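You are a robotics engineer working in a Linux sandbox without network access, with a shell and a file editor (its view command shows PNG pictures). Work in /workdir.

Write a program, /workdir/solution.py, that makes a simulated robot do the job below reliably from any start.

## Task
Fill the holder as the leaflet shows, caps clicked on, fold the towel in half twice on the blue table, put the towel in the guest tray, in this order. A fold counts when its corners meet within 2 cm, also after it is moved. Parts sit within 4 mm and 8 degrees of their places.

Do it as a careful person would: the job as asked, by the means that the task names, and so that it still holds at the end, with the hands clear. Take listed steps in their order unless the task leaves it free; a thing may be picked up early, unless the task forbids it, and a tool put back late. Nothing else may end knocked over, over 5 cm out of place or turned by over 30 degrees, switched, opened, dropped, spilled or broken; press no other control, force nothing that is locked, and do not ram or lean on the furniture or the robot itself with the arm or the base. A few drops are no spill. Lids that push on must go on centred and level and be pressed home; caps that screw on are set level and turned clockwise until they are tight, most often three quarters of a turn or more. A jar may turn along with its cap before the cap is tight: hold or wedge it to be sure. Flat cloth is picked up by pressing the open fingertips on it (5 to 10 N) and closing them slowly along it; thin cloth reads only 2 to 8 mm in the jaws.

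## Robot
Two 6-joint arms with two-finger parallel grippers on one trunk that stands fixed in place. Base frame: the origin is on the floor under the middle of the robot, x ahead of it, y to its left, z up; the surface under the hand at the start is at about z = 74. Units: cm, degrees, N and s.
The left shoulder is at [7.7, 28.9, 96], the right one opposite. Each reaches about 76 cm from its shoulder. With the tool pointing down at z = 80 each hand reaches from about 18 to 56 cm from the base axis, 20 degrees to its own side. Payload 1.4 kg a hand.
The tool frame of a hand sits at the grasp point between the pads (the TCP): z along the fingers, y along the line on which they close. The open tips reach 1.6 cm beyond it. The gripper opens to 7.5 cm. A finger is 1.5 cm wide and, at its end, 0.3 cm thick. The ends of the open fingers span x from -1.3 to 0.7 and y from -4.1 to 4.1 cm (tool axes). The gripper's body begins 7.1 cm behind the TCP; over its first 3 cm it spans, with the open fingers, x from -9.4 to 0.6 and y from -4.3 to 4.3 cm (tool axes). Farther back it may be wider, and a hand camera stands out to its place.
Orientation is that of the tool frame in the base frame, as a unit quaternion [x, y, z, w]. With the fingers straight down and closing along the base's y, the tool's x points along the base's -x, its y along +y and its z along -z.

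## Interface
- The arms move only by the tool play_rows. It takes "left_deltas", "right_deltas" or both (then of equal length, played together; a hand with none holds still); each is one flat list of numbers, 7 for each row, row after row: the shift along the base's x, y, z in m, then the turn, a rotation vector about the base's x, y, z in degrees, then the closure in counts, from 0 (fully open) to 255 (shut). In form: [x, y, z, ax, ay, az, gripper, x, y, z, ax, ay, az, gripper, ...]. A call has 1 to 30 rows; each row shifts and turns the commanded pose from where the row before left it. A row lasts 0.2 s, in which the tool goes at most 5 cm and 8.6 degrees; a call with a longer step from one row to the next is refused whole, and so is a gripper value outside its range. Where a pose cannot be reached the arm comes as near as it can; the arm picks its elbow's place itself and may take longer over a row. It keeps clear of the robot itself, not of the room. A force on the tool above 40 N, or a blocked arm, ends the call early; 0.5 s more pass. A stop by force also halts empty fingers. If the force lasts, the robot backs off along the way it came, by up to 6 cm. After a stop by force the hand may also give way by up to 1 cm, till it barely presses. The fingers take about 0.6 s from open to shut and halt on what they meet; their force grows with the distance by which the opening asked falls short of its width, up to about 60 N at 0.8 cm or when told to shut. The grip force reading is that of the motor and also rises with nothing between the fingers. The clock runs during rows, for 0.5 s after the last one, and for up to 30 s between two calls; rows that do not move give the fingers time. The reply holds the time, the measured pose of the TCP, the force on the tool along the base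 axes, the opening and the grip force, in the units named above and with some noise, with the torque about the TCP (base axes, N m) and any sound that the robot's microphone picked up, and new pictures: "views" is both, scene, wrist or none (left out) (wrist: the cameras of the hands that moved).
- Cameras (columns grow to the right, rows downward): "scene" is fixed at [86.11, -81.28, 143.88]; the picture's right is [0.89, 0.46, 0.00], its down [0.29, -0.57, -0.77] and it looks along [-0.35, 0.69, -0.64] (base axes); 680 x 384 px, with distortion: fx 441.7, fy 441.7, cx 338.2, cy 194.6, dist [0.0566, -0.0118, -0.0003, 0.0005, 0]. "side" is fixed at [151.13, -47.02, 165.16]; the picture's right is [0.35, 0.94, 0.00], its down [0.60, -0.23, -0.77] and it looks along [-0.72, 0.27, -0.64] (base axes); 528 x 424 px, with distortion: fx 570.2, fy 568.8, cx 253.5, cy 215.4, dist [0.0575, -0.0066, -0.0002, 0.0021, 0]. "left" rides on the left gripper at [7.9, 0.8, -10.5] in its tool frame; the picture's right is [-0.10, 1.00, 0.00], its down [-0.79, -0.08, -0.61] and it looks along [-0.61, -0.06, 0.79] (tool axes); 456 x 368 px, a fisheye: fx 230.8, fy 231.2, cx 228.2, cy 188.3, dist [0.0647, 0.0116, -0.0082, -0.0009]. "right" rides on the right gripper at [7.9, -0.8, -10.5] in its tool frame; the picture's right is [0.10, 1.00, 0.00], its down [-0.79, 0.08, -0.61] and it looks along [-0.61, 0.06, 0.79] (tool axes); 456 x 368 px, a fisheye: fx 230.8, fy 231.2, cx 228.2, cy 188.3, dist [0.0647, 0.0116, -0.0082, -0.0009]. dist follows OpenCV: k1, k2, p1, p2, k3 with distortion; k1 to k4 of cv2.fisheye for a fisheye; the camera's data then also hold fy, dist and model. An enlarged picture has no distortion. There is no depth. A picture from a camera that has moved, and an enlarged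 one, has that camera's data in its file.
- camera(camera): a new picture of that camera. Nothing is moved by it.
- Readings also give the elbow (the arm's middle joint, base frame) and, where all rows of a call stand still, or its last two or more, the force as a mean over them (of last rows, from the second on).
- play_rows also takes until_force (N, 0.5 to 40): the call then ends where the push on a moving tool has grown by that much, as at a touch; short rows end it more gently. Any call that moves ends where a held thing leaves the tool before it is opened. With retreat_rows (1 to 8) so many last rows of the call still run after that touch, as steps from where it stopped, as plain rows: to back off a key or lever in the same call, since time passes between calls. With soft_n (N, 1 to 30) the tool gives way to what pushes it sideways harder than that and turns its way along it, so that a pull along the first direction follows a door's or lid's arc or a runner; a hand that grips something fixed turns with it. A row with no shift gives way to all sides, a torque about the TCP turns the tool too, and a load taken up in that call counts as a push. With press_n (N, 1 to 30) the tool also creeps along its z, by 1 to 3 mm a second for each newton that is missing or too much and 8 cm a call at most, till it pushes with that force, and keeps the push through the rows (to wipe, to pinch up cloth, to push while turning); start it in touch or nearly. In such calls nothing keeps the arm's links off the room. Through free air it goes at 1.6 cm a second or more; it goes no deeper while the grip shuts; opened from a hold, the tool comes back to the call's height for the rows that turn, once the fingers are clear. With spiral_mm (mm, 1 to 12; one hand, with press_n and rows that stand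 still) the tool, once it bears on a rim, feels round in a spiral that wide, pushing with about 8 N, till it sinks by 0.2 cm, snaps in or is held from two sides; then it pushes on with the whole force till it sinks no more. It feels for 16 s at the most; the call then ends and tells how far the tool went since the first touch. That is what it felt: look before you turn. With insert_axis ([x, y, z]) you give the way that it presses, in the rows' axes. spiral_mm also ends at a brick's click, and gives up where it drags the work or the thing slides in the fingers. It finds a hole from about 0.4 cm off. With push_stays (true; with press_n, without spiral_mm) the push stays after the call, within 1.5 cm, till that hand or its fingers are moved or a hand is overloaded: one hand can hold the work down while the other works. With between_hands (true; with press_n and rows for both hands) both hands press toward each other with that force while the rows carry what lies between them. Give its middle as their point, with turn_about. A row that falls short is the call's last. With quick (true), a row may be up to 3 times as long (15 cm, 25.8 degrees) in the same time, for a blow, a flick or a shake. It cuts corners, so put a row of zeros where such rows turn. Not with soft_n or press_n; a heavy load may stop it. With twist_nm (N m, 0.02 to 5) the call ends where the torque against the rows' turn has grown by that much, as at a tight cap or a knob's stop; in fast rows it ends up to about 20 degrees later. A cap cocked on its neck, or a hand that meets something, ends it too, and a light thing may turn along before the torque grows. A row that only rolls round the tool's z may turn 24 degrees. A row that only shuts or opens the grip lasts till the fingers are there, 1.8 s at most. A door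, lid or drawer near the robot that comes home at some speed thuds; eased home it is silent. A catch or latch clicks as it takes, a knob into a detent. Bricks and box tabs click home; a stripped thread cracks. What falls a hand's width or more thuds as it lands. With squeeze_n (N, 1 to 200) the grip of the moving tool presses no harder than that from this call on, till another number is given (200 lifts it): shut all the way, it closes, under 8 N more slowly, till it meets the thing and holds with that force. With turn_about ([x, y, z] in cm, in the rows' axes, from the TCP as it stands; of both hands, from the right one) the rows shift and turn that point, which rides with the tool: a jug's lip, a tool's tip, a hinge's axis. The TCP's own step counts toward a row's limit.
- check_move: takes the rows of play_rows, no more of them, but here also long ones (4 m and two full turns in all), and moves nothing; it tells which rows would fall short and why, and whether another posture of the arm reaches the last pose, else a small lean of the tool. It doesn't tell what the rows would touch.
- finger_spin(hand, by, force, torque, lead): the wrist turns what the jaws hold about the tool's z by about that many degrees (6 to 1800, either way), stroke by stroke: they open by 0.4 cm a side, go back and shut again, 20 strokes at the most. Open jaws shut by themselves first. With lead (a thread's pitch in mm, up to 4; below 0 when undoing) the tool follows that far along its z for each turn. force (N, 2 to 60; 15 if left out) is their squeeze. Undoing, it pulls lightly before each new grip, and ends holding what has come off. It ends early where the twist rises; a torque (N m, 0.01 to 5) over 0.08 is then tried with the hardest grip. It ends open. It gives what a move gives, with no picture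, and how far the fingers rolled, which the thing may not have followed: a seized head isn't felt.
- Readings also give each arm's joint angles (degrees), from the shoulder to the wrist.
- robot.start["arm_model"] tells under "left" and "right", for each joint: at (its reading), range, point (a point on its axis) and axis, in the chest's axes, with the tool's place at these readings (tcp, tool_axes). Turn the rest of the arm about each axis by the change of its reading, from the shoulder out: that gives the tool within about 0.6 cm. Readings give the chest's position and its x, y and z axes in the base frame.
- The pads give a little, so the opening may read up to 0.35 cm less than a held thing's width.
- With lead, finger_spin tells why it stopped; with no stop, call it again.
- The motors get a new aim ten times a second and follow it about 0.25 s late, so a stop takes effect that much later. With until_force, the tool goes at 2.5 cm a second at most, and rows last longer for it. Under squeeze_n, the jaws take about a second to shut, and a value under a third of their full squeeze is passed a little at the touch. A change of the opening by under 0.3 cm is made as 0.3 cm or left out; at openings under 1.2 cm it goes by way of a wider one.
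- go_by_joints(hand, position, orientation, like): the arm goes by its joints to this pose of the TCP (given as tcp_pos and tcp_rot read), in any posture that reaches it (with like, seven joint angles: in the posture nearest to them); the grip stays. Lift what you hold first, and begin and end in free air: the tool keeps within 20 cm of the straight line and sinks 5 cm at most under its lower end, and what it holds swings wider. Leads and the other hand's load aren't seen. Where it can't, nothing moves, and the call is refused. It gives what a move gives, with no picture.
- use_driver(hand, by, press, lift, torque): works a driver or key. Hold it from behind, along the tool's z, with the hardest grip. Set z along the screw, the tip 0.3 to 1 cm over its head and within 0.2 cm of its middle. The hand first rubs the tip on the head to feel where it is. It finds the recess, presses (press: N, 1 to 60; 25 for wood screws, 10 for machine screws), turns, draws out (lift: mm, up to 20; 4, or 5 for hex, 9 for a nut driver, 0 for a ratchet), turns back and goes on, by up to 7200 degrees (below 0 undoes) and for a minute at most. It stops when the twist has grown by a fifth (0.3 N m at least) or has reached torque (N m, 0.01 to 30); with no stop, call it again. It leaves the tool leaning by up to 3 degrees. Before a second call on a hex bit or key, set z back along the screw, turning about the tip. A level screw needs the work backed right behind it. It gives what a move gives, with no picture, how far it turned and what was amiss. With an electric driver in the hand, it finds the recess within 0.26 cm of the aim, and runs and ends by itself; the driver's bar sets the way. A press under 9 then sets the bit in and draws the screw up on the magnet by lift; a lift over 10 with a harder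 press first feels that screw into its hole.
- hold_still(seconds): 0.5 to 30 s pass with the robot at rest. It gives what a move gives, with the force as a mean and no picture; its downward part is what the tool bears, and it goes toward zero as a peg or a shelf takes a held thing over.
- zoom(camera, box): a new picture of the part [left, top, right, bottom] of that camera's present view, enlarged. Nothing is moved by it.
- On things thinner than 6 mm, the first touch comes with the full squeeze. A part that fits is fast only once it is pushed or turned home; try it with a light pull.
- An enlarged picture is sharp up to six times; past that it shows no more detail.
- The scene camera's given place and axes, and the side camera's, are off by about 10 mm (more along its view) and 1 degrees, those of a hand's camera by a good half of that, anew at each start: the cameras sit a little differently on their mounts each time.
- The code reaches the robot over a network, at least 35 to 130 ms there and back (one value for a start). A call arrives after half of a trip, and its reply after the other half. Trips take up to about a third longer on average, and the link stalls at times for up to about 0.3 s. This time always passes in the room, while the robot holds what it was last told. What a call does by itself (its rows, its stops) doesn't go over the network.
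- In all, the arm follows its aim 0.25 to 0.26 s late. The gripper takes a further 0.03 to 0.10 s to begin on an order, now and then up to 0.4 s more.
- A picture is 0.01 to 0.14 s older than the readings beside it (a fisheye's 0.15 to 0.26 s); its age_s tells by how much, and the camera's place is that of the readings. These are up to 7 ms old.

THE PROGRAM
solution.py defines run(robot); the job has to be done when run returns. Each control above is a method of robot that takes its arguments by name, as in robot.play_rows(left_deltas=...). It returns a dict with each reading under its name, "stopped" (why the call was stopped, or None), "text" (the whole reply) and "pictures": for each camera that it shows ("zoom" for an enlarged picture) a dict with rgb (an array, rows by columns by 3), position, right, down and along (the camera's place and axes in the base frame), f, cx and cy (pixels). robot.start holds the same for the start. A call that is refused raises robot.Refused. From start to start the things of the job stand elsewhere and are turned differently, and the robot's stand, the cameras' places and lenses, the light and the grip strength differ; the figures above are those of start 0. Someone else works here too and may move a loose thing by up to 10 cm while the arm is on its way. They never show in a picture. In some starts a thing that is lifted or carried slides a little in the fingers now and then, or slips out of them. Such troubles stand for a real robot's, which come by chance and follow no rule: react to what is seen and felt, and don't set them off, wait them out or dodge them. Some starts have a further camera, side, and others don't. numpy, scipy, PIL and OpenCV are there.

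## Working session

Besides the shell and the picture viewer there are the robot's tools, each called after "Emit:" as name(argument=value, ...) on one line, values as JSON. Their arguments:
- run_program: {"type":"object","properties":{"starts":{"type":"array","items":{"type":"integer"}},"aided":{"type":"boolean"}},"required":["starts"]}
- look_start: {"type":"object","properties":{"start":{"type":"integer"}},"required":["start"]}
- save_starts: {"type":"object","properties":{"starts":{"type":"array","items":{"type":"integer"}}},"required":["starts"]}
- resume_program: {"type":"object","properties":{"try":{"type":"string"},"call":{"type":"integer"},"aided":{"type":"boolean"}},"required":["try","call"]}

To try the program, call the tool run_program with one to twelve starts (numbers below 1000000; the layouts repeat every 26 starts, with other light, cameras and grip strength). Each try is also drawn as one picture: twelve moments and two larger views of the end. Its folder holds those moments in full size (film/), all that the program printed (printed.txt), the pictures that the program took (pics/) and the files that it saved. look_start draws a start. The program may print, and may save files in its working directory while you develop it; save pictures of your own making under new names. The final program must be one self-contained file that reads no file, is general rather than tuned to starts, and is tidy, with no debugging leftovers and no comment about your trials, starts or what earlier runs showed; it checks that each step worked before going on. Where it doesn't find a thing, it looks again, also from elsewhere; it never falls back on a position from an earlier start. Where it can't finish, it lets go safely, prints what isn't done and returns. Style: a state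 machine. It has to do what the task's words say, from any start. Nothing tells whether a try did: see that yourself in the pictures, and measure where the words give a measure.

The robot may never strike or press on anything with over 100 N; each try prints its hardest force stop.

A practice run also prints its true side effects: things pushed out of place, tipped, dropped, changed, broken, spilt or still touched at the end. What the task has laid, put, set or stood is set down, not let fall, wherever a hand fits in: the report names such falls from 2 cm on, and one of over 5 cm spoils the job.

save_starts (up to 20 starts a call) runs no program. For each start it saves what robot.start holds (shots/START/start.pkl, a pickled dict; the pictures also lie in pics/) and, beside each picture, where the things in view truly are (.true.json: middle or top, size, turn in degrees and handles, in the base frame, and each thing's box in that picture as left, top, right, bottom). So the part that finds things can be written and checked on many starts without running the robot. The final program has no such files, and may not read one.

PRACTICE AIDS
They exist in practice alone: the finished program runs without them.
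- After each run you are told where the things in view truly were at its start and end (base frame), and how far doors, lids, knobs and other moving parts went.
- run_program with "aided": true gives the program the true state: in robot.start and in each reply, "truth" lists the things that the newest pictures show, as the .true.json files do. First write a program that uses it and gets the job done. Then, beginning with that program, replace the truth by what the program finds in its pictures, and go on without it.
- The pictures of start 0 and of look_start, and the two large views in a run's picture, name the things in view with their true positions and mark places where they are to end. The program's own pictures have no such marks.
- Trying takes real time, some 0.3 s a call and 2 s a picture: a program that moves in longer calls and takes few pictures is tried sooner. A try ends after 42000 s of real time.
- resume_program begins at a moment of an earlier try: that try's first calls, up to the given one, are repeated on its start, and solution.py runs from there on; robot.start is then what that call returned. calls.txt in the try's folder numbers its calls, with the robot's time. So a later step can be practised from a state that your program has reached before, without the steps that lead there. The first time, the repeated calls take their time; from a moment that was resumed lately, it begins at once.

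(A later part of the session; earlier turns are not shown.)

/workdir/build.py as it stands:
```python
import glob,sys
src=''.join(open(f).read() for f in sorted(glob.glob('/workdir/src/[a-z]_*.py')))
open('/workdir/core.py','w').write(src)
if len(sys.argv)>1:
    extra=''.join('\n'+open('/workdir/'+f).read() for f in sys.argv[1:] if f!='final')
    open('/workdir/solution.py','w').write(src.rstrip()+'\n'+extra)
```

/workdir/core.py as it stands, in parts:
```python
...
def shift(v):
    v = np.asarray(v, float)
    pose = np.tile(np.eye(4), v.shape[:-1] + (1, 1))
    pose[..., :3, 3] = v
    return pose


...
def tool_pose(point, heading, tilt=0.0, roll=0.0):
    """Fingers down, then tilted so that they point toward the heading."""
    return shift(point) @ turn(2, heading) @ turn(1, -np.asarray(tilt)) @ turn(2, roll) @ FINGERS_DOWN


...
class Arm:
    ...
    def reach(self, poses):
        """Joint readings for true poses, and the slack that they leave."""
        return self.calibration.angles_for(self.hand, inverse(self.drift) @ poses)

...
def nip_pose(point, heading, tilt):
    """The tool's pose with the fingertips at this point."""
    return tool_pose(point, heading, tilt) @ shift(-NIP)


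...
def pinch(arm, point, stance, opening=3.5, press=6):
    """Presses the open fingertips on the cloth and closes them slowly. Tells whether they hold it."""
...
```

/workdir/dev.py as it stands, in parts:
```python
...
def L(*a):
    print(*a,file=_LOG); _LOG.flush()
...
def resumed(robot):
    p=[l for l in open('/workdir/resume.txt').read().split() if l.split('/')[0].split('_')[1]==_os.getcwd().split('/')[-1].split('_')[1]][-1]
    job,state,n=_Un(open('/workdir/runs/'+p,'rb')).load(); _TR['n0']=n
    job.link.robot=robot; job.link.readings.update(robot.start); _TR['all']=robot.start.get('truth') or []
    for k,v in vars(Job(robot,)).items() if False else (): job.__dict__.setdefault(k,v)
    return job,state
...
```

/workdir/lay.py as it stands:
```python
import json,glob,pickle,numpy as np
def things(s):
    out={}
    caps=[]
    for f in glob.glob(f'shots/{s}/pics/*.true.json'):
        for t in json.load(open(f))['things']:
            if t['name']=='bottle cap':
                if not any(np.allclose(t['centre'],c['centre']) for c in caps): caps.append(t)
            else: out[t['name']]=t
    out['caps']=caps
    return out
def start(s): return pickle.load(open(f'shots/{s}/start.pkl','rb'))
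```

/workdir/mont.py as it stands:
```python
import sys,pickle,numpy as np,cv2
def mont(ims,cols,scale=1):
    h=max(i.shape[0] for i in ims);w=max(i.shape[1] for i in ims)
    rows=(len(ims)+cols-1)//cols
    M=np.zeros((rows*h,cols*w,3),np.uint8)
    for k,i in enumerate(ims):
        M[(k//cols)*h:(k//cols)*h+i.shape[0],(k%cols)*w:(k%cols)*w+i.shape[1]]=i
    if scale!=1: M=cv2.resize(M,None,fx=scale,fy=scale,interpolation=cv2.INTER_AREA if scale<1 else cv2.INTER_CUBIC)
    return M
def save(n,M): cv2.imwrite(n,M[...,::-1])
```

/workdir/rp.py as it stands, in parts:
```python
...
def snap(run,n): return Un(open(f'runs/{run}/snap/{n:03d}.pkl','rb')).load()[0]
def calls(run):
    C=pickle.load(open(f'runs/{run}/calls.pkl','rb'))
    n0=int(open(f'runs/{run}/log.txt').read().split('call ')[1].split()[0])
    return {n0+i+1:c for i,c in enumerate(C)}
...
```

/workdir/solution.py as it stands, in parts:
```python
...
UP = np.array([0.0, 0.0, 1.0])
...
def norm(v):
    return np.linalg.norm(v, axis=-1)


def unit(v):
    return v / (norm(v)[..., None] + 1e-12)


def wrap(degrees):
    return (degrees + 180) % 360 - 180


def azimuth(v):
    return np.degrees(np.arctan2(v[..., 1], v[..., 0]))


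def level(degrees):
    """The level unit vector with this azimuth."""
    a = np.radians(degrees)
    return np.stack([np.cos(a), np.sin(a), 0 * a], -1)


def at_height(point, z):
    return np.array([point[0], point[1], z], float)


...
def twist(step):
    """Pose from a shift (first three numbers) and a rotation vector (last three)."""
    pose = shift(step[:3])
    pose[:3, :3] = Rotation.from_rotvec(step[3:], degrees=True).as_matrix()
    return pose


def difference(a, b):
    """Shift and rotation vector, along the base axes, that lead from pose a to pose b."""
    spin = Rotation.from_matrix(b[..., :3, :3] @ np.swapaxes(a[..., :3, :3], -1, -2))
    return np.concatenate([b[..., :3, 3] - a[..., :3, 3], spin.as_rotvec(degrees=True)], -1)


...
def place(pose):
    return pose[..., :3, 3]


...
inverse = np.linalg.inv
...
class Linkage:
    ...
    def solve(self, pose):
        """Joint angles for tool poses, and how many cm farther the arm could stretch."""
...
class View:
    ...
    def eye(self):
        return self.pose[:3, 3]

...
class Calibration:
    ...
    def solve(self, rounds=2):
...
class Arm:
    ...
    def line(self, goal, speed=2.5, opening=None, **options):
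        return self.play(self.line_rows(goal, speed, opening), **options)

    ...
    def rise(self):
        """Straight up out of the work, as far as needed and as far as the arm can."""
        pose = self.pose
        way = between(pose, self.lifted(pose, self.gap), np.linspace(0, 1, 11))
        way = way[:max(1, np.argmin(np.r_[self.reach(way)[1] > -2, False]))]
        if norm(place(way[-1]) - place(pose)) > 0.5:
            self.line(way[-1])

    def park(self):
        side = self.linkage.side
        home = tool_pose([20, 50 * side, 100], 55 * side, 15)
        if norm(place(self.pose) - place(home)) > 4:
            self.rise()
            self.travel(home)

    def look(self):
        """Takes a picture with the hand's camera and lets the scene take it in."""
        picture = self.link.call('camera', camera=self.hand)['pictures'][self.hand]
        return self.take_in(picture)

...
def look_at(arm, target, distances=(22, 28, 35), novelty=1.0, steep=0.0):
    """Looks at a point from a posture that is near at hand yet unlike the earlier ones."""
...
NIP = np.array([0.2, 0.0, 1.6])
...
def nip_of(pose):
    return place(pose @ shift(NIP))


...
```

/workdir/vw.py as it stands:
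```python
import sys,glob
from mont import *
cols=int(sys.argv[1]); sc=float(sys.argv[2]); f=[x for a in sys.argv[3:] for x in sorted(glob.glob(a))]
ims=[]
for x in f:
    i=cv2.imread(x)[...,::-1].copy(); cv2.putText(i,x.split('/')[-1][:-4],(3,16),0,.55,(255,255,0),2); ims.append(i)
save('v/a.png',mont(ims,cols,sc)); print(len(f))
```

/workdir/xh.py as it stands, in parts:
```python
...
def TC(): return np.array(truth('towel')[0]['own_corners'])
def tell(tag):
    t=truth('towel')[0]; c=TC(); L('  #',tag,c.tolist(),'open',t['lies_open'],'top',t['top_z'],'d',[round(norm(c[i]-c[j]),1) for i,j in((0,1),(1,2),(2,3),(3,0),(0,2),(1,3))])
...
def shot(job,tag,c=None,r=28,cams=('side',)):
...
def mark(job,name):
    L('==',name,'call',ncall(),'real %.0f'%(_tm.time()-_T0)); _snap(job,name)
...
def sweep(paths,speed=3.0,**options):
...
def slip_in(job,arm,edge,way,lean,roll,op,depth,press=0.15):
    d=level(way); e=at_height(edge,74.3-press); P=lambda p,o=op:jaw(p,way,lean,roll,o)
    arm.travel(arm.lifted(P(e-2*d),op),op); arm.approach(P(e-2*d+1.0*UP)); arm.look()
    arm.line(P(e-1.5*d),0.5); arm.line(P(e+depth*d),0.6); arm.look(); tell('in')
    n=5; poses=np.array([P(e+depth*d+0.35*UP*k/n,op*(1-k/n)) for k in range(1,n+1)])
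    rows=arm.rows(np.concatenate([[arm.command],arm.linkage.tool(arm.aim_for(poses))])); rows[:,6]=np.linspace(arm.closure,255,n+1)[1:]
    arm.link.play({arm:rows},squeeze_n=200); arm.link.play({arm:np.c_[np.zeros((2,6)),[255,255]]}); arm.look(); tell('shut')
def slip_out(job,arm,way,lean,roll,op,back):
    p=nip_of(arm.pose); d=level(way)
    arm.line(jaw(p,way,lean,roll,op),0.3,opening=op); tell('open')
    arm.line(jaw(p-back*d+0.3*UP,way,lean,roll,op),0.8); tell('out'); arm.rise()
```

View /workdir/v/a.png

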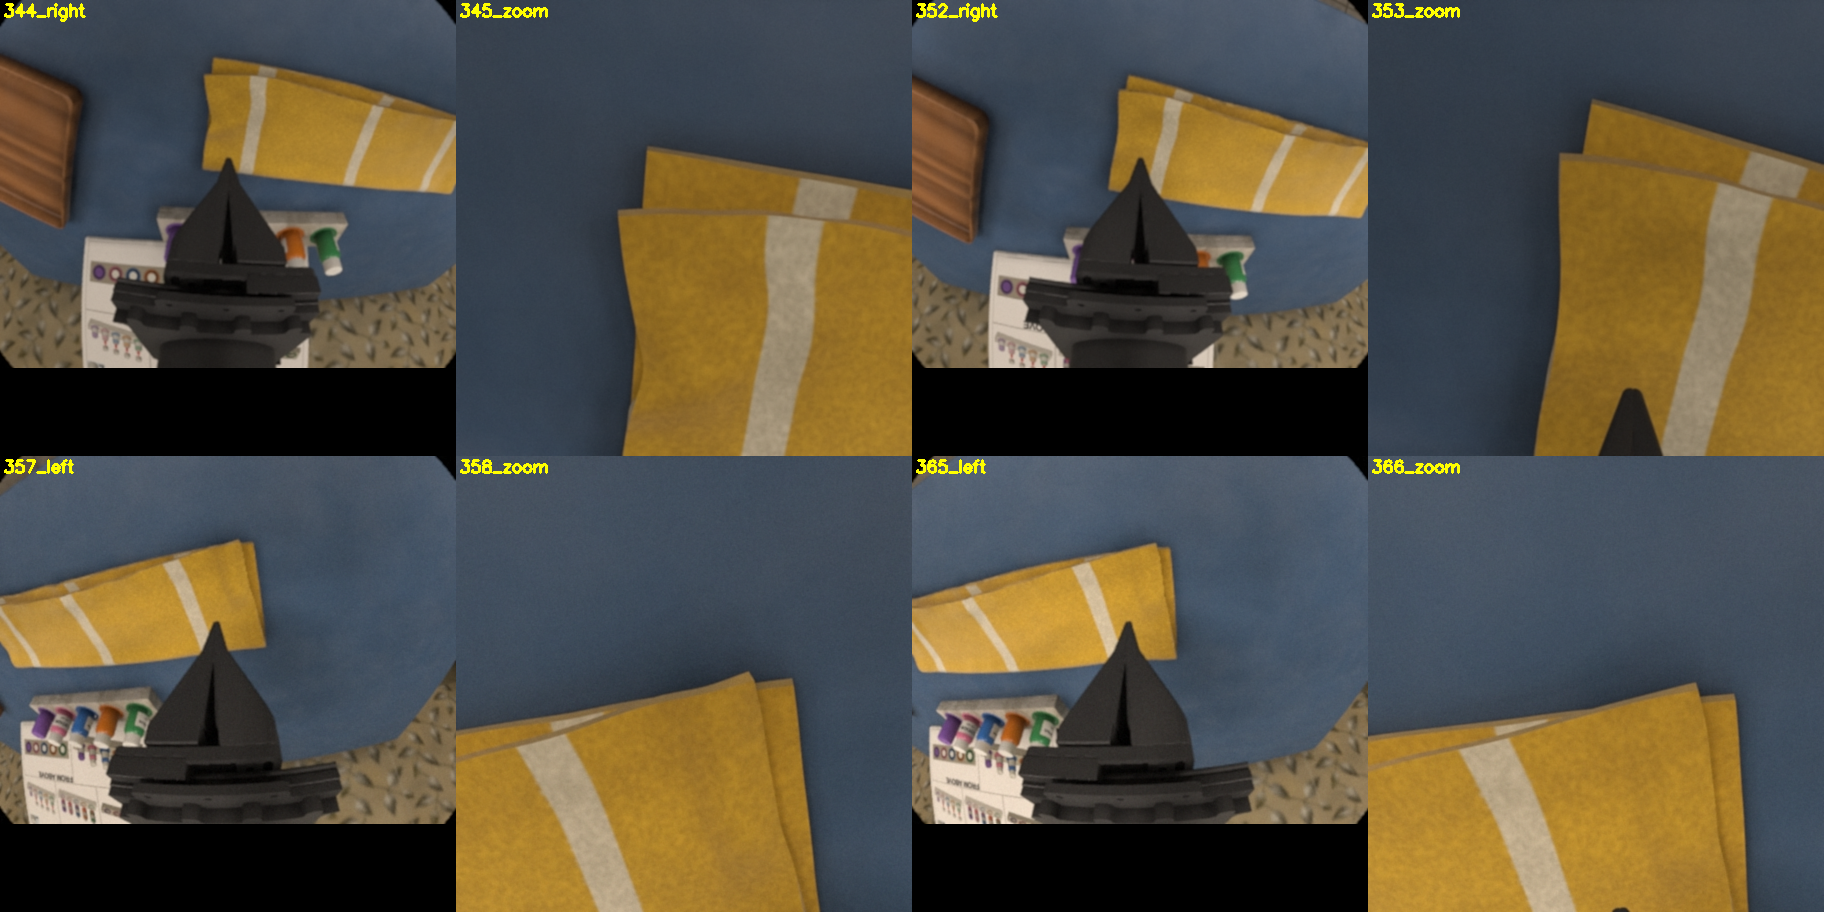

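```bash
cd /workdir && cat > q1.py <<'E'
from rp import *
job=snap('037_start29',366); arm=job.right
def jaw(p,way,lean,roll,op):
    R=tool_pose(np.zeros(3),way,lean,roll); return shift(p)@R@shift(-np.array([0,-np.sign(roll)*op/2*0,1.6]))
for lean in (50,60,68):
  print('lean',lean,'rows: radial distance; cols: heading rel. to radial; slack for roll +90/-90')
  for r in range(20,76,4):
    p=np.array([6+r,-30,75.3]); out=[]
    for h in range(-120,121,15):
        s=[arm.reach(jaw(p,h,lean,ro,4))[1] for ro in(90,-90)]
        out.append(''.join('.' if v<0 else str(int(min(v/2,9))) for v in s))
    print(r,' '.join(out))
p=np.array([37.5,-9.4,75.3]); print(arm.reach(jaw(p,-5,68,90,4)),arm.reach(jaw(p,-5,68,-90,4)),arm.linkage.low,arm.linkage.high)
E
python q1.py
```

```text
lean 50 rows: radial distance; cols: heading rel. to radial; slack for roll +90/-90
20 95 91 9. 9. 9. 9. 2. .. .. .. .2 .8 .9 .9 .9 09 39
24 83 9. 9. 9. 9. 9. 4. .. .. .. .4 .9 .9 .9 .9 .9 29
28 52 9. 9. 9. 9. 9. 7. 2. .. .2 .7 .9 .9 .9 .9 .9 15
32 11 7. 9. 9. 9. 9. 9. 61 22 16 09 .9 .9 .9 .9 .8 01
36 .0 3. 9. 9. 9. 9. 9. 96 77 69 19 .9 .9 .9 .9 .4 ..
40 .. .. 7. 9. 9. 9. 90 98 99 99 19 .9 .9 .9 .7 .. ..
44 .. .. 1. 9. 9. 9. 90 98 99 99 29 .9 .9 .9 .1 .. ..
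48 .. .. .. 4. 9. 9. 90 98 99 99 29 .9 .9 .4 .. .. ..
52 .. .. .. .. 7. 9. 91 98 99 99 29 .9 .7 .. .. .. ..
56 .. .. .. .. 1. 9. 91 98 99 99 29 .9 .2 .. .. .. ..
60 .. .. .. .. .. 4. 91 98 99 99 29 .4 .. .. .. .. ..
64 .. .. .. .. .. .. 51 98 99 99 35 .. .. .. .. .. ..
68 .. .. .. .. .. .. .1 48 77 94 3. .. .. .. .. .. ..
72 .. .. .. .. .. .. .1 .3 11 3. 1. .. .. .. .. .. ..
lean 60 rows: radial distance; cols: heading rel. to radial; slack for roll +90/-90
20 67 94 91 9. 9. 9. 3. .. .. .. .3 .9 .9 .9 09 39 66
24 36 73 9. 9. 9. 9. 4. .. .. .. .4 .9 .9 .9 .9 18 53
28 .3 51 9. 9. 9. 9. 6. .. .. .. .6 .9 .9 .9 .9 05 3.
32 .. 10 9. 9. 9. 9. 9. 0. .. .0 .9 .9 .9 .9 .9 .1 ..
36 .. .. 7. 9. 9. 9. 91 5. .. .4 29 .9 .9 .9 .7 .. ..
40 .. .. 3. 9. 9. 9. 91 81 22 18 39 .9 .9 .9 .3 .. ..
44 .. .. .. 8. 9. 9. 92 96 77 69 39 .9 .9 .8 .. .. ..
48 .. .. .. 3. 9. 9. 92 99 99 99 49 .9 .9 .3 .. .. ..
52 .. .. .. .. 8. 9. 93 99 99 99 49 .9 .8 .. .. .. ..
56 .. .. .. .. 3. 9. 93 99 99 99 49 .9 .3 .. .. .. ..
60 .. .. .. .. .. 6. 93 99 99 99 49 .6 .. .. .. .. ..
64 .. .. .. .. .. 1. 83 99 99 99 58 .1 .. .. .. .. ..
68 .. .. .. .. .. .. 23 79 99 97 52 .. .. .. .. .. ..
72 .. .. .. .. .. .. .3 16 55 61 4. .. .. .. .. .. ..
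lean 68 rows: radial distance; cols: heading rel. to radial; slack for roll +90/-90
20 15 57 95 91 9. 9. 5. .. .. .. .5 .9 .9 09 39 65 52
24 .2 26 92 9. 9. 9. 5. .. .. .. .4 .9 .9 .9 19 42 2.
28 .. .4 70 9. 9. 9. 7. .. .. .. .6 .9 .9 .9 .7 3. ..
32 .. .1 4. 9. 9. 9. 6. .. .. .. .6 .9 .9 .9 .4 1. ..
36 .. .. 1. 9. 9. 9. 8. .. .. .. .7 .9 .9 .9 .1 .. ..
40 .. .. .. 9. 9. 9. 9. .. .. .. .9 .9 .9 .9 .. .. ..
44 .. .. .. 6. 9. 9. 92 3. .. .3 29 .9 .9 .6 .. .. ..
48 .. .. .. 1. 9. 9. 94 72 22 27 69 .9 .9 .1 .. .. ..
52 .. .. .. .. 9. 9. 95 96 77 69 69 .9 .9 .. .. .. ..
56 .. .. .. .. 4. 9. 95 99 99 99 69 .9 .4 .. .. .. ..
60 .. .. .. .. .. 8. 95 99 99 99 69 .8 .. .. .. .. ..
64 .. .. .. .. .. 2. 95 99 99 99 79 02 .. .. .. .. ..
68 .. .. .. .. .. .. 35 99 99 99 73 0. .. .. .. .. ..
72 .. .. .. .. .. .. .5 37 66 73 6. 0. .. .. .. .. ..
(array([  61.22,   49.62,   47.38, -141.65,  -57.5 ,   47.25]), 30.5037124901977) (array([  52.18,   53.74,   65.63, -172.39,  -50.72, -122.36]), -4.362185721141159) [-148.  -88.  -88. -178.  -88. -118.] [173. 118.  85.  -2.  88. 118.]
```

```bash
cd /workdir && cat > mock.py <<'E'
"""kinematic dry run of solution.py from the snapshot in resume.txt:  python mock.py RUN CALL"""
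import sys,os,pickle,runpy,numpy as np
run,n=sys.argv[1],int(sys.argv[2]); d='/workdir/runs/mock_'+run.split('_')[1]; os.makedirs(d,exist_ok=True)
C=pickle.load(open(f'/workdir/runs/{run}/calls.pkl','rb')); tr=[c[2]['truth'] for c in C if c[2].get('truth')][-1]
os.chdir(d); G=runpy.run_path('/workdir/solution.py'); G=G['run'].__globals__
class R:
    class Refused(Exception): pass
    start=dict(truth=tr,time_s=1)
def call(self,control,**k):
    r=self.readings; out=dict(stopped=None,text='',time_s=0,truth=tr)
    for h in G['HANDS']:
        if h+'_deltas' in k:
            P=G['shift'](r[h+'_tcp_pos']); P[:3,:3]=G['Rotation'].from_quat(r[h+'_tcp_rot']).as_matrix()
            rows=np.reshape(k[h+'_deltas'],(-1,7))
            assert (np.linalg.norm(rows[:,:3],axis=1)<=.05).all() and (np.linalg.norm(rows[:,3:6],axis=1)<=8.6).all(),'row too long'
            for row in rows: P=G['stepped'](P,row[:6]*G['ROW_UNITS'])
            lk=G['Linkage'](h); a=lk.solve(P)[0]; s=lk.side
            r[h+'_joint angles']=[-s*a[0],a[1],0,a[2]+90,a[3]+90,s*a[4]+90,s*a[5]]
            r[h+'_tcp_pos']=P[:3,3]; r[h+'_tcp_rot']=G['Rotation'].from_matrix(P[:3,:3]).as_quat(); r[h+'_finger_gap']=max(.4,7.5*(1-rows[-1,6]/255))
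    return {**r,**out,'pictures':{}}
G['_call']=call; G['Arm'].look=lambda s:None; G['shot']=lambda *a,**k:None; G['zoomin']=lambda *a:None; G['_snap']=lambda *a:None
G['run'](R())
E
cat >> xh.py <<'E'
def flip_poses(p,q,way,lean,lean2,roll,n,apex,count=12):
    R0=tool_pose(np.zeros(3),way,lean,roll); s=np.sign(np.cross(n,UP)@(q-p))
    R1=tool_pose(np.zeros(3),2*azimuth(n)-way,lean2,-roll)
    rest=difference(np.eye(4),inverse(twist(np.r_[0,0,0,180*s*n])@R0)@R1); out=[]
    for t in np.arange(1,count+1)/count:
        x=p+(q-p)*(1-np.cos(np.pi*t))/2+apex*np.sin(np.pi*t)*UP
        out.append(shift(x)@twist(np.r_[0,0,0,180*s*t*n])@R0@twist(rest*t)@shift(-NIP*(0,1,1)))
    return out
E
cat > x1.py <<'E'
def main(robot):
    job,state=resumed(robot); sc=job.scene; Lf,Rt=job.arms
    Rt.park(); Lf.rise(); arm=Lf
    c=TC(); e=unit((c[3]-c[2])*(1,1,0)); n=np.cross(e,UP); h=azimuth(n)-45; depth=3.8; lean=68; roll=90
    slip_in(job,arm,c[3],h,lean,roll,4,depth); mark(job,'shut'); shot(job,'shut',c[3]-5*e+4*n,16)
    arm.line(shift(16*e+0.8*UP)@arm.pose,2); tell('hauled')
    c=TC(); p=nip_of(arm.pose); off=p-(c[0]+c[3])/2; e=unit((c[3]-c[2])*(1,1,0)); n=np.cross(e,UP)
    q=at_height((c[2]+c[1])/2+off-2*(off@e)*e,76.4); L('off',off,'q',q)
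    poses=flip_poses(p,q,h,lean,58,roll,n,14)
    sweep({arm:poses[:6]},2.5); shot(job,'apex',(p+q)/2+5*UP,24); arm.look()
    sweep({arm:poses[6:]},2.5); shot(job,'down',(p+3*q)/4,18); arm.look(); mark(job,'down')
    slip_out(job,arm,2*azimuth(n)-h,58,-roll,2.0,5); shot(job,'free',(p+3*q)/4,18)
    look_at(arm,at_height((p+3*q)/4,75),(25,),0,2); mark(job,'fold2')
    Lf.park(); arm=Rt; c=TC(); h=azimuth(e); t=place(sc.tray); th=azimuth(sc.tray[:3,1]); th=wrap(2*th)/2; L('tray',t,th)
    slip_in(job,arm,c[2]+4.5*n,h,lean,-90,5,4.0); shot(job,'stack',c[2]+8*e+6*n,16)
    p=nip_of(arm.pose); d=level(th); goal=at_height(t-6*d-2*level(th+90)*-1,76.5)
    sweep({arm:[jaw(p+(2*k*e+k*4*UP),h,lean-2*k,-90,0) for k in range(1,6)]}); shot(job,'up',p+10*UP,20); arm.look()
    top=goal+14*d+17*UP
    sweep({arm:[jaw((p+20*UP+top)/2+3*UP,(h+th)/2,55,-90,0),jaw(top+2*UP,th,58,-90,0)]}); shot(job,'over',t+10*UP,22); arm.look()
    sweep({arm:[jaw(top+(goal-top)*k/4,th,55,-90,0) for k in range(5)]},2); shot(job,'tray',t,20); arm.look()
    slip_out(job,arm,th,55,-90,3,3); Rt.park(); shot(job,'end',t,20)
E
python build.py dev.py xh.py x1.py; python mock.py 037_start29 366; grep "slack\|Err\|Troub\|tray\|line " runs/mock_start29/log.txt | cut -c1-200
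```

```text
<run_path>.Trouble: the left arm cannot reach that pose
367 t0 main>rise>line 1  l [43.17 22.71 84.58] F[ 1.4  0.  -0.4] gap 0.4/46.3 
370 t0 main>slip_in>line 3  l [39.5  28.66 77.4 ] F[ 1.4  0.  -0.4] gap 4.0/46.3 
371 t0 main>slip_in>line 12  l [42.76 24.46 77.37] F[ 1.4  0.  -0.4] gap 4.0/46.3 
374 t0 main>line 11  l [44.14 41.44 76.78] F[ 1.4  0.  -0.4] gap 0.4/46.3 
    slack left [25. 33. 42. 37. 42. 56.]
  File "/workdir/solution.py", line 2112, in run
  File "/workdir/solution.py", line 2236, in main
  File "/workdir/solution.py", line 2196, in sweep
  File "/workdir/solution.py", line 1431, in aim_for
    raise Trouble(f'the {self.hand} arm cannot reach that pose')
<run_path>.Trouble: the left arm cannot reach that pose
```

```bash
cd /workdir && sed -i 's/^    sweep({arm:poses\[:6\]},2.5)/    L("slack",*arm.reach(np.array(poses)),np.array(poses)[:,:3,2])\n&/' x1.py && python build.py dev.py xh.py x1.py; python mock.py 037_start29 366; grep -A24 "^slack" runs/mock_start29/log.txt | cut -c1-200
```

```text
<run_path>.Trouble: the left arm cannot reach that pose
slack [[ 37.16  43.95  19.52 -78.44 -63.44   4.21]
 [ 30.86  28.36  32.7  -88.99 -54.92   8.06]
 [ 19.62  13.23  43.17 -95.67 -42.57  12.44]
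 [  2.33   1.84  47.62 -96.25 -24.89  16.94]
 [-18.71  -0.2   43.26 -91.31  -3.86  21.1 ]
 [-37.46   8.65  29.42 -81.58  14.69  24.6 ]
 [-50.66  24.93   6.41 -66.02  27.65  27.34]
 [-59.12  48.02 -29.5  -42.31  35.95  29.38]
 [-64.42  76.68 -77.01 -11.5   41.27  30.92]
 [-67.69  81.9  -77.    -4.21  44.79  32.18]
 [-69.57  86.98 -76.99   3.61  47.27  33.43]
 [-70.39  92.11 -76.97  11.77  49.15  34.95]] [ 24.56  33.08  41.83  37.38  41.74  55.58  39.26  13.13 -12.94 -36.54 -55.98 -70.27] [[ 0.61 -0.64 -0.47]
 [ 0.64 -0.55 -0.54]
 [ 0.66 -0.46 -0.6 ]
 [ 0.67 -0.36 -0.65]
 [ 0.68 -0.26 -0.68]
 [ 0.69 -0.16 -0.7 ]
 [ 0.7  -0.05 -0.72]
 [ 0.7   0.06 -0.72]
 [ 0.69  0.18 -0.7 ]
 [ 0.68  0.3  -0.66]
 [ 0.67  0.42 -0.61]
 [ 0.66  0.54 -0.53]]
    slack left [25. 33. 42. 37. 42. 56.]
375 t0 main>sweep 22  l [41.26  6.06 91.6 ] F[ 1.4  0.  -0.4] gap 0.4/46.3 
```

Emit:
resume_program(try="037_start29", call=366, aided=true)

```text
start 29: the program ran to its end; ended at 674 s after 46 calls; force stops 0; side effects: guest towel is still touched; picture: runs/039_start29/film.png
truly, at the start (base frame, cm): mini shampoo bottle middle [51.7, 18.0, 77.6], turned 176.0 degrees; mini hair oil bottle middle [76.4, 18.5, 77.6], turned 27.0 degrees; mini body wash bottle middle [32.2, 11.8, 77.6], turned 161.0 degrees; mini lotion bottle middle [62.8, 14.0, 77.6], turned -108.0 degrees; talc shaker middle [52.3, 7.5, 77.3], turned 70.0 degrees; bottle cap middle [45.7, 26.6, 74.8], turned -64.0 degrees; bottle cap middle [54.1, 23.5, 74.8], turned 90.0 degrees; bottle cap middle [52.6, 38.8, 74.8], turned -158.0 degrees; bottle cap middle [46.7, 10.9, 74.8], turned 67.0 degrees; towel middle [46.9, -14.5, 76.3], its own corners [[43.2, -5.2, 74.3], [43.0, -18.4, 74.3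], [44.2, -27.9, 74.3], [49.9, -3.7, 74.3]], 26% lying open; blue table top [64.0, -7.0, 74.0], turned -90.0 degrees; tray top [48.1, -42.3, 74.5], turned -119.0 degrees; guest tray middle [48.1, -42.3, 75.4], turned -119.0 degrees; bottle holder middle [62.5, -7.0, 75.2], turned -90.0 degrees
truly, at the end (base frame, cm): mini shampoo bottle middle [62.5, 4.3, 78.4], turned 166.0 degrees; mini hair oil bottle middle [62.4, -1.3, 78.4], turned 36.0 degrees; mini body wash bottle middle [62.6, -7.1, 78.4], turned 132.0 degrees; mini lotion bottle middle [62.6, -12.6, 78.4], turned -145.0 degrees; talc shaker middle [62.6, -18.2, 78.1], turned 58.0 degrees; bottle cap middle [62.6, -7.1, 81.9], turned -93.0 degrees; bottle cap middle [62.4, -1.3, 81.9], turned 69.0 degrees; bottle cap middle [62.5, 4.3, 81.9], turned 166.0 degrees; bottle cap middle [62.6, -12.6, 81.9], turned 39.0 degrees; towel middle [50.8, -41.1, 76.9], its own corners [[41.7, -47.3, 76.0], [44.2, -46.5, 77.8], [43.2, -45.7, 77.0], [41.9, -47.0, 79.4]], 23% lying open; blue table top [64.0, -7.0, 74.0], turned -90.0 degrees; tray top [48.1, -42.3, 74.5], turned -119.0 degrees; guest tray middle [48.1, -42.3, 75.4], turned -119.0 degrees; leaflet middle [78.0, -17.2, 87.3], turned -87.0 degrees; bottle holder middle [62.5, -7.0, 75.2], turned -90.0 degrees
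<run_path>.Trouble: the right arm cannot reach that pose
```

```bash
cd /workdir && ./lg 039 200 | grep -v "^ \[" ; python vw.py 4 1 'runs/039_start29/o*'
```

```text
371 t610 slip_in>line 3  l [39.43 28.85 77.48] F[-0.5  0.8  0. ] gap 3.99/0.0 
372 t613 slip_in>line 12  l [42.55 24.63 77.53] F[-0.1  0.   1.1] gap 3.99/0.1 
  # in [[41.0, 24.0, 76.9], [38.7, -13.2, 75.2], [37.5, -12.4, 74.4], [43.7, 23.1, 74.4]] open 0.5 top 76.9 d [37.3, 1.6, 36.0, 3.8, 36.7, 36.7]
374 t615 slip_in 5 {'squeeze_n': 200} l [42.21 24.96 76.13] F[0.6 0.4 1.2] gap 0.42/59.1 
375 t616 slip_in 2  l [42.21 24.96 76.14] F[0.2 0.1 0. ] gap 0.42/58.7 
  # shut [[41.1, 23.5, 76.6], [38.7, -13.2, 75.2], [37.5, -12.4, 74.4], [43.7, 22.8, 74.7]] open 0.5 top 76.6 d [36.8, 1.6, 35.7, 3.3, 36.1, 36.3]
== shut call 376 real 20
  # shut [[41.1, 23.5, 76.6], [38.7, -13.2, 75.2], [37.5, -12.4, 74.4], [43.7, 22.8, 74.7]] open 0.5 top 76.6 d [36.8, 1.6, 35.7, 3.3, 36.1, 36.3]
379 t619 line 11  l [44.34 41.3  76.9 ] F[-0.6 -1.1  0.7] gap 0.42/59.0 
  # hauled [[43.4, 39.4, 77.5], [38.7, 1.2, 75.2], [37.6, 1.9, 74.4], [45.6, 38.8, 75.3]] open 0.51 top 77.5 d [38.6, 1.5, 37.8, 3.2, 38.1, 38.2]
off [ 0.97 -0.5  -1.03] q [39.24  1.6  76.4 ]
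slack [[ 37.63  44.24  19.36 -79.3  -64.48   3.44]
    slack left [24. 30. 38. 38. 34. 33.]
380 t623 sweep 16  l [41.15 20.33 91.04] F[-0.1  0.7 -1.2] gap 0.42/59.7 
  # apex [[39.1, 20.2, 89.7], [38.7, 1.2, 75.2], [37.6, 1.8, 74.4], [42.5, 20.2, 89.3]] open 0.33 top 91.4 d [23.9, 1.5, 24.2, 3.4, 24.0, 24.0]
    slack left [37. 43. 52. 45. 39. 30.]
383 t627 sweep 15  l [37.53  0.54 76.11] F[0.1 1.2 1.9] gap 0.39/58.3 
  # down [[36.3, 1.0, 76.0], [39.1, 1.3, 74.5], [38.0, 1.9, 74.2], [39.4, 1.6, 75.7]] open 0.25 top 78.5 d [3.2, 1.3, 2.1, 3.2, 2.6, 1.3]
== down call 385 real 56
386 t628 slip_out>line 3  l [37.78  0.69 76.16] F[-0.5  1.1  0.5] gap 2.01/0.1 
  # open [[36.1, 1.0, 75.8], [39.2, 1.3, 74.7], [38.1, 1.9, 74.2], [39.7, 1.6, 76.4]] open 0.26 top 78.5 d [3.3, 1.3, 2.7, 3.7, 2.7, 1.8]
387 t631 slip_out>line 9  l [33.25 -1.33 76.36] F[0.  1.8 0.9] gap 2.01/0.0 
  # out [[35.7, 0.4, 74.6], [38.7, 1.4, 74.9], [37.5, 2.0, 74.3], [37.7, -0.1, 76.7]] open 0.26 top 78.6 d [3.2, 1.5, 3.2, 2.9, 2.4, 2.5]
  # free [[35.7, 0.4, 74.6], [38.7, 1.4, 74.9], [37.5, 2.0, 74.3], [37.7, -0.1, 76.7]] open 0.26 top 78.6 d [3.2, 1.5, 3.2, 2.9, 2.4, 2.5]
== fold2 call 391 real 71
tray [ 51.37 -43.11  74.  ] 64.0
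396 t651 slip_in>line 4  r [41.12 -0.72 77.87] F[-0.6 -0.6  0.1] gap 5.04/0.1 
397 t654 slip_in>line 13  r [42.3   4.69 77.96] F[ 0.2 -0.7  0.6] gap 5.04/0.0 
  # in [[37.5, 3.6, 74.7], [40.1, 4.8, 75.6], [39.1, 4.3, 75.4], [39.3, 2.9, 76.9]] open 0.24 top 79.5 d [3.0, 1.1, 2.1, 2.9, 1.9, 2.4]
399 t656 slip_in 5 {'squeeze_n': 200} r [42.2   4.2  76.49] F[ 1.  -0.1  0.5] gap 1.29/56.5 
400 t657 slip_in 2  r [42.2   4.2  76.49] F[-0.1 -0.1  0.7] gap 1.29/56.7 
  # shut [[37.3, 4.1, 74.3], [40.0, 4.5, 75.3], [38.8, 4.8, 74.9], [37.9, 3.5, 77.8]] open 0.25 top 78.2 d [2.9, 1.3, 3.3, 3.6, 1.8, 3.4]
  # stack [[37.3, 4.1, 74.3], [40.0, 4.5, 75.3], [38.8, 4.8, 74.9], [37.9, 3.5, 77.8]] open 0.25 top 78.2 d [2.9, 1.3, 3.3, 3.6, 1.8, 3.4]
    slack right [44. 46. 40. 32. 23.]
403 t660 sweep 11  r [44.55 14.47 97.53] F[-0.5 -1.  -0.3] gap 1.29/55.3 
  # up [[40.4, 13.4, 94.1], [42.5, 14.5, 95.9], [41.2, 14.7, 95.5], [40.5, 13.9, 98.7]] open 0.12 top 98.7 d [3.0, 1.4, 3.4, 4.6, 2.1, 3.5]
    slack right [33.  6.]
406 t666 sweep 23  r [ 52.53 -36.11  96.73] F[-1.1  1.8 -0.4] gap 1.26/55.7 
  # over [[48.4, -35.9, 93.6], [50.5, -35.0, 95.5], [49.4, -34.6, 95.0], [48.3, -35.2, 98.2]] open 0.11 top 98.2 d [3.0, 1.3, 3.4, 4.7, 2.2, 3.5]
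    slack right [8. 9. 9. 6. 2.]
409 t670 sweep 16  r [ 46.42 -48.58  78.3 ] F[ 0.9 -1.1  0. ] gap 1.26/55.0 
  # tray [[42.5, -48.1, 75.0], [44.5, -47.2, 77.0], [43.5, -46.5, 76.4], [42.4, -47.3, 79.8]] open 0.23 top 79.8 d [3.0, 1.4, 3.7, 4.9, 2.3, 3.5]
412 t674 slip_out>line 11  r [ 46.38 -47.52  79.53] F[ 0.  -0.4 -0.8] gap 2.97/0.4 
  # open [[41.7, -47.3, 76.0], [44.2, -46.5, 77.8], [43.2, -45.7, 77.0], [41.9, -47.0, 79.4]] open 0.23 top 80.6 d [3.2, 1.5, 3.0, 3.4, 2.4, 2.8]
Traceback (most recent call last):

8
```

View /workdir/v/a.png

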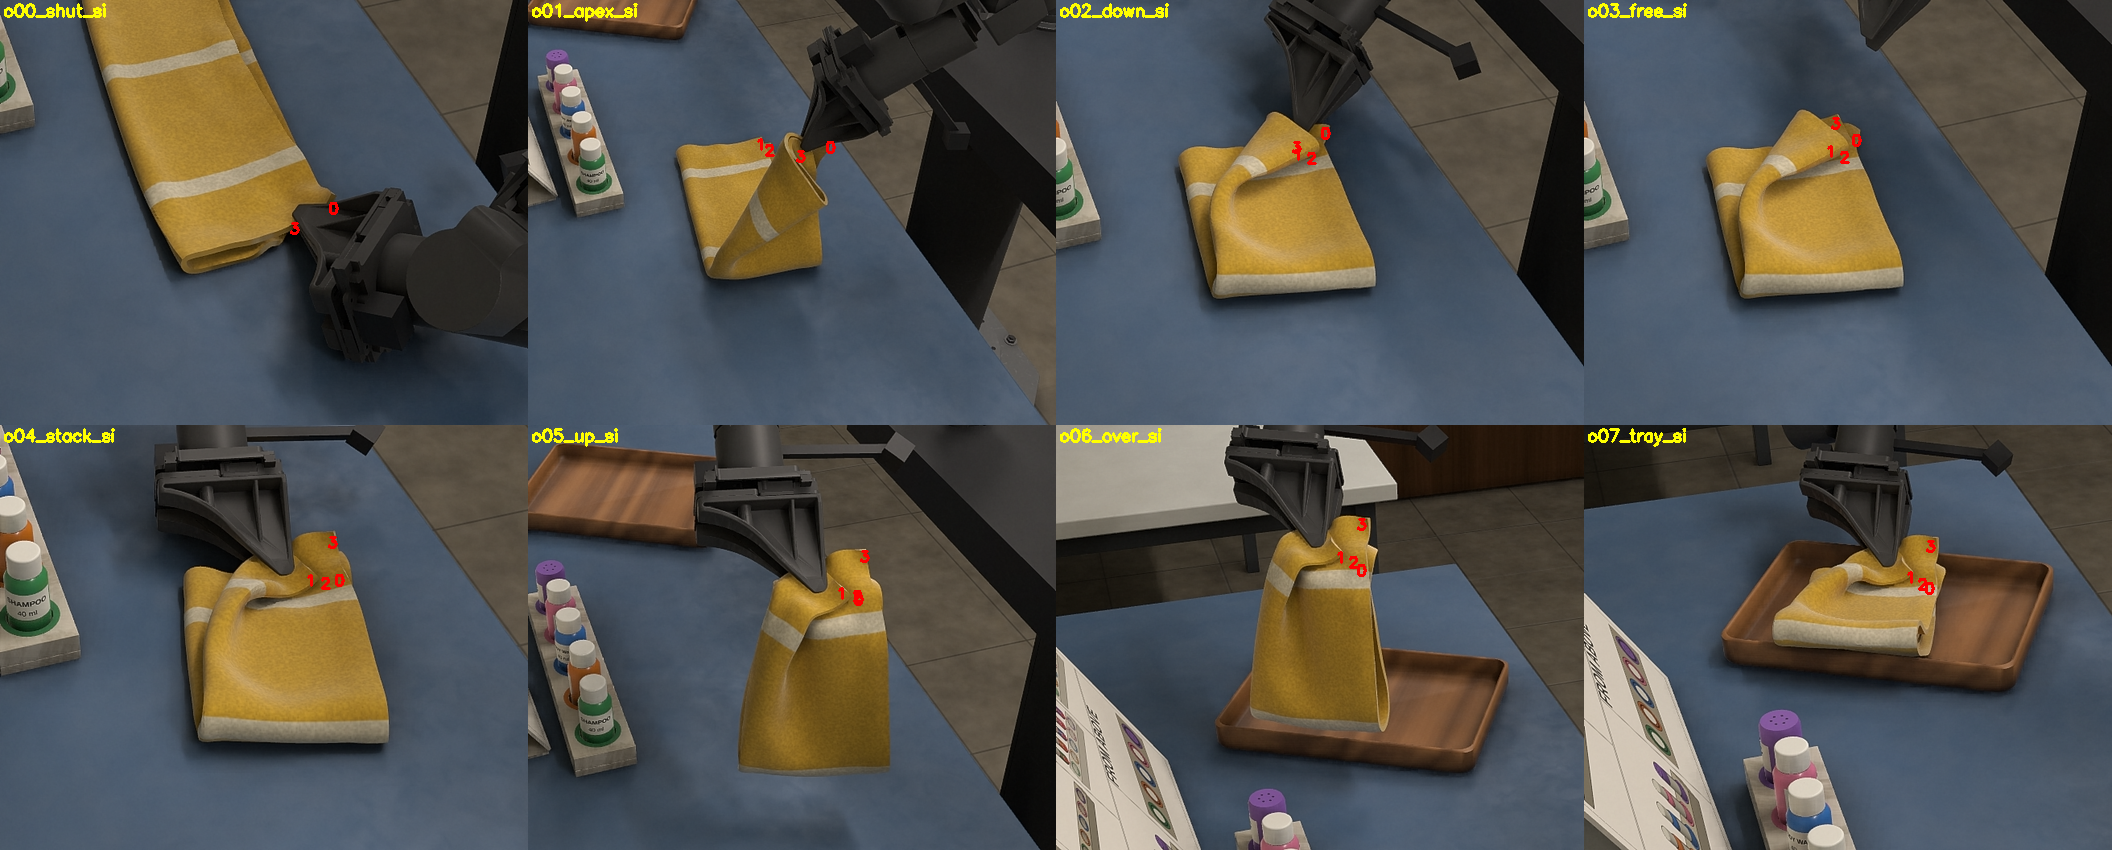

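```bash
cd /workdir && cat >> xh.py <<'E'
def tell4(tag,way):
    c=TC(); d=level(way); w=level(way+90); m=c.mean(0)
    L('  ##',tag,'along',((c-m)@d).round(1),'across',((c-m)@w).round(1),'z',c[:,2],'spread %.1f'%max(norm((a-b)[:2]) for a in c for b in c))
def lay_poses(goal,way,roll,length,lean,drag=5):
    """hand ends at goal, pointing along way; cloth trails beyond it"""
    d=np.array([-2,0,1,2.5,5,9,13,16,length-1.5]); back=np.maximum(d,0); back=back+drag*(1-np.exp(-back/2.5)); back=back[-1]-back
    return [jaw(at_height(goal,goal[2]+(d[-1]-x))+b*level(way),way,lean*np.clip((x+6)/20,0,1),roll,0) for x,b in zip(d,back)]
E
cat > x1.py <<'E'
def main(robot):
    job,state=resumed(robot); sc=job.scene; Lf,Rt=job.arms
    Rt.park(); Lf.rise(); arm=Lf
    c=TC(); e=unit((c[3]-c[2])*(1,1,0)); n=np.cross(e,UP); h=azimuth(n); p=c.mean(0)+5.8*n
    L('held',pinch(arm,p+0.5*UP,(h,0),7,10)); shot(job,'shut',p,24); p=nip_of(arm.pose)
    way=-35; goal=np.array([35,12,76.3])
    sweep({arm:[nip_pose(p+k*5.5*UP,h,0) for k in range(1,5)]}); shot(job,'up',p+10*UP,20); tell4('up',h+90); arm.look()
    for roll in(90,-90): L(roll,arm.reach(np.array(lay_poses(goal,way,roll,19,55)))[1])
    roll=90; poses=lay_poses(goal,way,roll,19,55)
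    sweep({arm:poses[:1]}); sweep({arm:poses[1:5]},2); shot(job,'touch',goal+14*level(way)+5*UP,20)
    sweep({arm:poses[5:]},2); shot(job,'laid',goal+10*level(way),16); tell4('laid',way); arm.look()
    slip_out(job,arm,way,55,roll,3.5,3); shot(job,'free',goal+10*level(way),16); tell4('free',way)
    look_at(arm,at_height(TC().mean(0),75),(22,),0,2); mark(job,'fold2')
E
python build.py dev.py xh.py x1.py; python mock.py 037_start29 366; grep "slack\|Err\|Troub\|tray\|^90\|^-90" runs/mock_start29/log.txt | cut -c1-200
```

```text
<run_path>.Trouble: the left arm cannot reach that pose
    raise Trouble(f'the {self.hand} arm cannot reach that pose')
<run_path>.Trouble: the left arm cannot reach that pose
```

```bash
cd /workdir && tail -22 runs/mock_start29/log.txt | cut -c1-160;  sed -i 's/(h,0),7,10)/(h,10),7,10)/; s/p+k\*5.5\*UP,h,0/p+k*5.5*UP-k*2*n,h,10/' x1.py; python build.py dev.py xh.py x1.py; python mock.py 037_start29 366; grep "slack\|Err\|Troub\|tray\|^90\|^-90" runs/mock_start29/log.txt | cut -c1-200
```

```text
368 t0 pinch>travel>pass_through 6  l [45.46  5.68 85.83] F[ 1.4  0.  -0.4] gap 7.0/46.3 
369 t0 main>pinch>approach 8  l [45.45  5.61 77.87] F[ 1.4  0.  -0.4] gap 7.0/46.3 
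      approach [-0.01  0.01 -0.    0.02  0.02  0.  ]
370 t0 main>pinch>line 4  l [45.46  5.59 76.26] F[ 1.4  0.  -0.4] gap 7.0/46.3 
371 t0 main>pinch>grip 3 {'press_n': 10, 'insert_axis': [0, 0, -1], 'squeeze_n': 200} l [45.46  5.59 76.26] F[ 1.4  0.  -0.4] gap 7.0/46.3 
372 t0 main>pinch 8 {'press_n': 10, 'insert_axis': [0, 0, -1]} l [45.46  5.59 76.26] F[ 1.4  0.  -0.4] gap 0.4/46.3 
373 t0 main>pinch 2  l [45.46  5.59 76.26] F[ 1.4  0.  -0.4] gap 0.4/46.3 
held True
Traceback (most recent call last):
  File "/workdir/solution.py", line 2112, in run
    try: main(robot)
         ~~~~^^^^^^^
  File "/workdir/solution.py", line 2239, in main
    sweep({arm:[nip_pose(p+k*5.5*UP,h,0) for k in range(1,5)]}); shot(job,'up',p+10*UP,20); tell4('up',h+90); arm.look()
    ~~~~~^^^^^^^^^^^^^^^^^^^^^^^^^^^^^^^^^^^^^^^^^^^^^^^^^^^^^^
  File "/workdir/solution.py", line 2196, in sweep
    ways[arm]=np.concatenate([[arm.command],arm.linkage.tool(arm.aim_for(np.array(poses)))])@shift(NIP)
                                                             ~~~~~~~~~~~^^^^^^^^^^^^^^^^^
  File "/workdir/solution.py", line 1431, in aim_for
    raise Trouble(f'the {self.hand} arm cannot reach that pose')
<run_path>.Trouble: the left arm cannot reach that pose

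<run_path>.Trouble: the left arm cannot reach that pose
    slack left [26. 26. 24. 15.]
90 [-11.53  -1.71  10.31  25.78  35.6   36.2   19.19  11.49   6.76]
-90 [-10.65  -0.77  11.32  26.9   32.07  32.54  17.39   9.52   1.93]
    raise Trouble(f'the {self.hand} arm cannot reach that pose')
<run_path>.Trouble: the left arm cannot reach that pose
```

```bash
cd /workdir && sed -i 's/lean\*np.clip((x+6)\/20,0,1)/25+(lean-25)*np.clip(x\/16,0,1)/' xh.py; python build.py dev.py xh.py x1.py; python mock.py 037_start29 366; grep "slack\|Err\|Troub\|tray\|^90\|^-90" runs/mock_start29/log.txt | cut -c1-200
```

```text
    slack left [26. 26. 24. 15.]
90 [ 6.81  9.56 20.44 34.17 35.44 36.15 21.28 11.49  6.76]
-90 [ 7.79 10.56 21.51 31.76 32.08 32.54 19.49  9.52  1.93]
    slack left [7.]
    slack left [10. 20. 34. 35.]
    slack left [36. 21. 11.  7.]
```

Emit:
resume_program(try="037_start29", call=366, aided=true)

```text
start 29: the program ran to its end; ended at 630 s after 22 calls; force stops 0; side effects: none; picture: runs/040_start29/film.png
truly, at the start (base frame, cm): mini shampoo bottle middle [51.7, 18.0, 77.6], turned 176.0 degrees; mini hair oil bottle middle [76.4, 18.5, 77.6], turned 27.0 degrees; mini body wash bottle middle [32.2, 11.8, 77.6], turned 161.0 degrees; mini lotion bottle middle [62.8, 14.0, 77.6], turned -108.0 degrees; talc shaker middle [52.3, 7.5, 77.3], turned 70.0 degrees; bottle cap middle [45.7, 26.6, 74.8], turned -64.0 degrees; bottle cap middle [54.1, 23.5, 74.8], turned 90.0 degrees; bottle cap middle [52.6, 38.8, 74.8], turned -158.0 degrees; bottle cap middle [46.7, 10.9, 74.8], turned 67.0 degrees; towel middle [46.9, -14.5, 76.3], its own corners [[43.2, -5.2, 74.3], [43.0, -18.4, 74.3], [44.2, -27.9, 74.3], [49.9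, -3.7, 74.3]], 26% lying open; blue table top [64.0, -7.0, 74.0], turned -90.0 degrees; tray top [48.1, -42.3, 74.5], turned -119.0 degrees; guest tray middle [48.1, -42.3, 75.4], turned -119.0 degrees; bottle holder middle [62.5, -7.0, 75.2], turned -90.0 degrees
truly, at the end (base frame, cm): mini shampoo bottle middle [62.5, 4.3, 78.4], turned 166.0 degrees; mini hair oil bottle middle [62.4, -1.3, 78.4], turned 36.0 degrees; mini body wash bottle middle [62.6, -7.1, 78.4], turned 132.0 degrees; mini lotion bottle middle [62.6, -12.6, 78.4], turned -145.0 degrees; talc shaker middle [62.6, -18.2, 78.1], turned 58.0 degrees; bottle cap middle [62.6, -7.1, 81.9], turned -93.0 degrees; bottle cap middle [62.4, -1.3, 81.9], turned 69.0 degrees; bottle cap middle [62.5, 4.3, 81.9], turned 166.0 degrees; bottle cap middle [62.6, -12.6, 81.9], turned 39.0 degrees; towel middle [41.4, 6.4, 75.1], its own corners [[40.0, -2.7, 74.3], [44.6, -4.9, 75.6], [46.6, -6.0, 74.3], [44.4, -4.0, 74.3]], 30% lying open; blue table top [64.0, -7.0, 74.0], turned -90.0 degrees; tray top [48.1, -42.3, 74.5], turned -119.0 degrees; bottle holder middle [62.5, -7.0, 75.2], turned -90.0 degrees; guest tray middle [48.1, -42.3, 75.4], turned -119.0 degrees
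```

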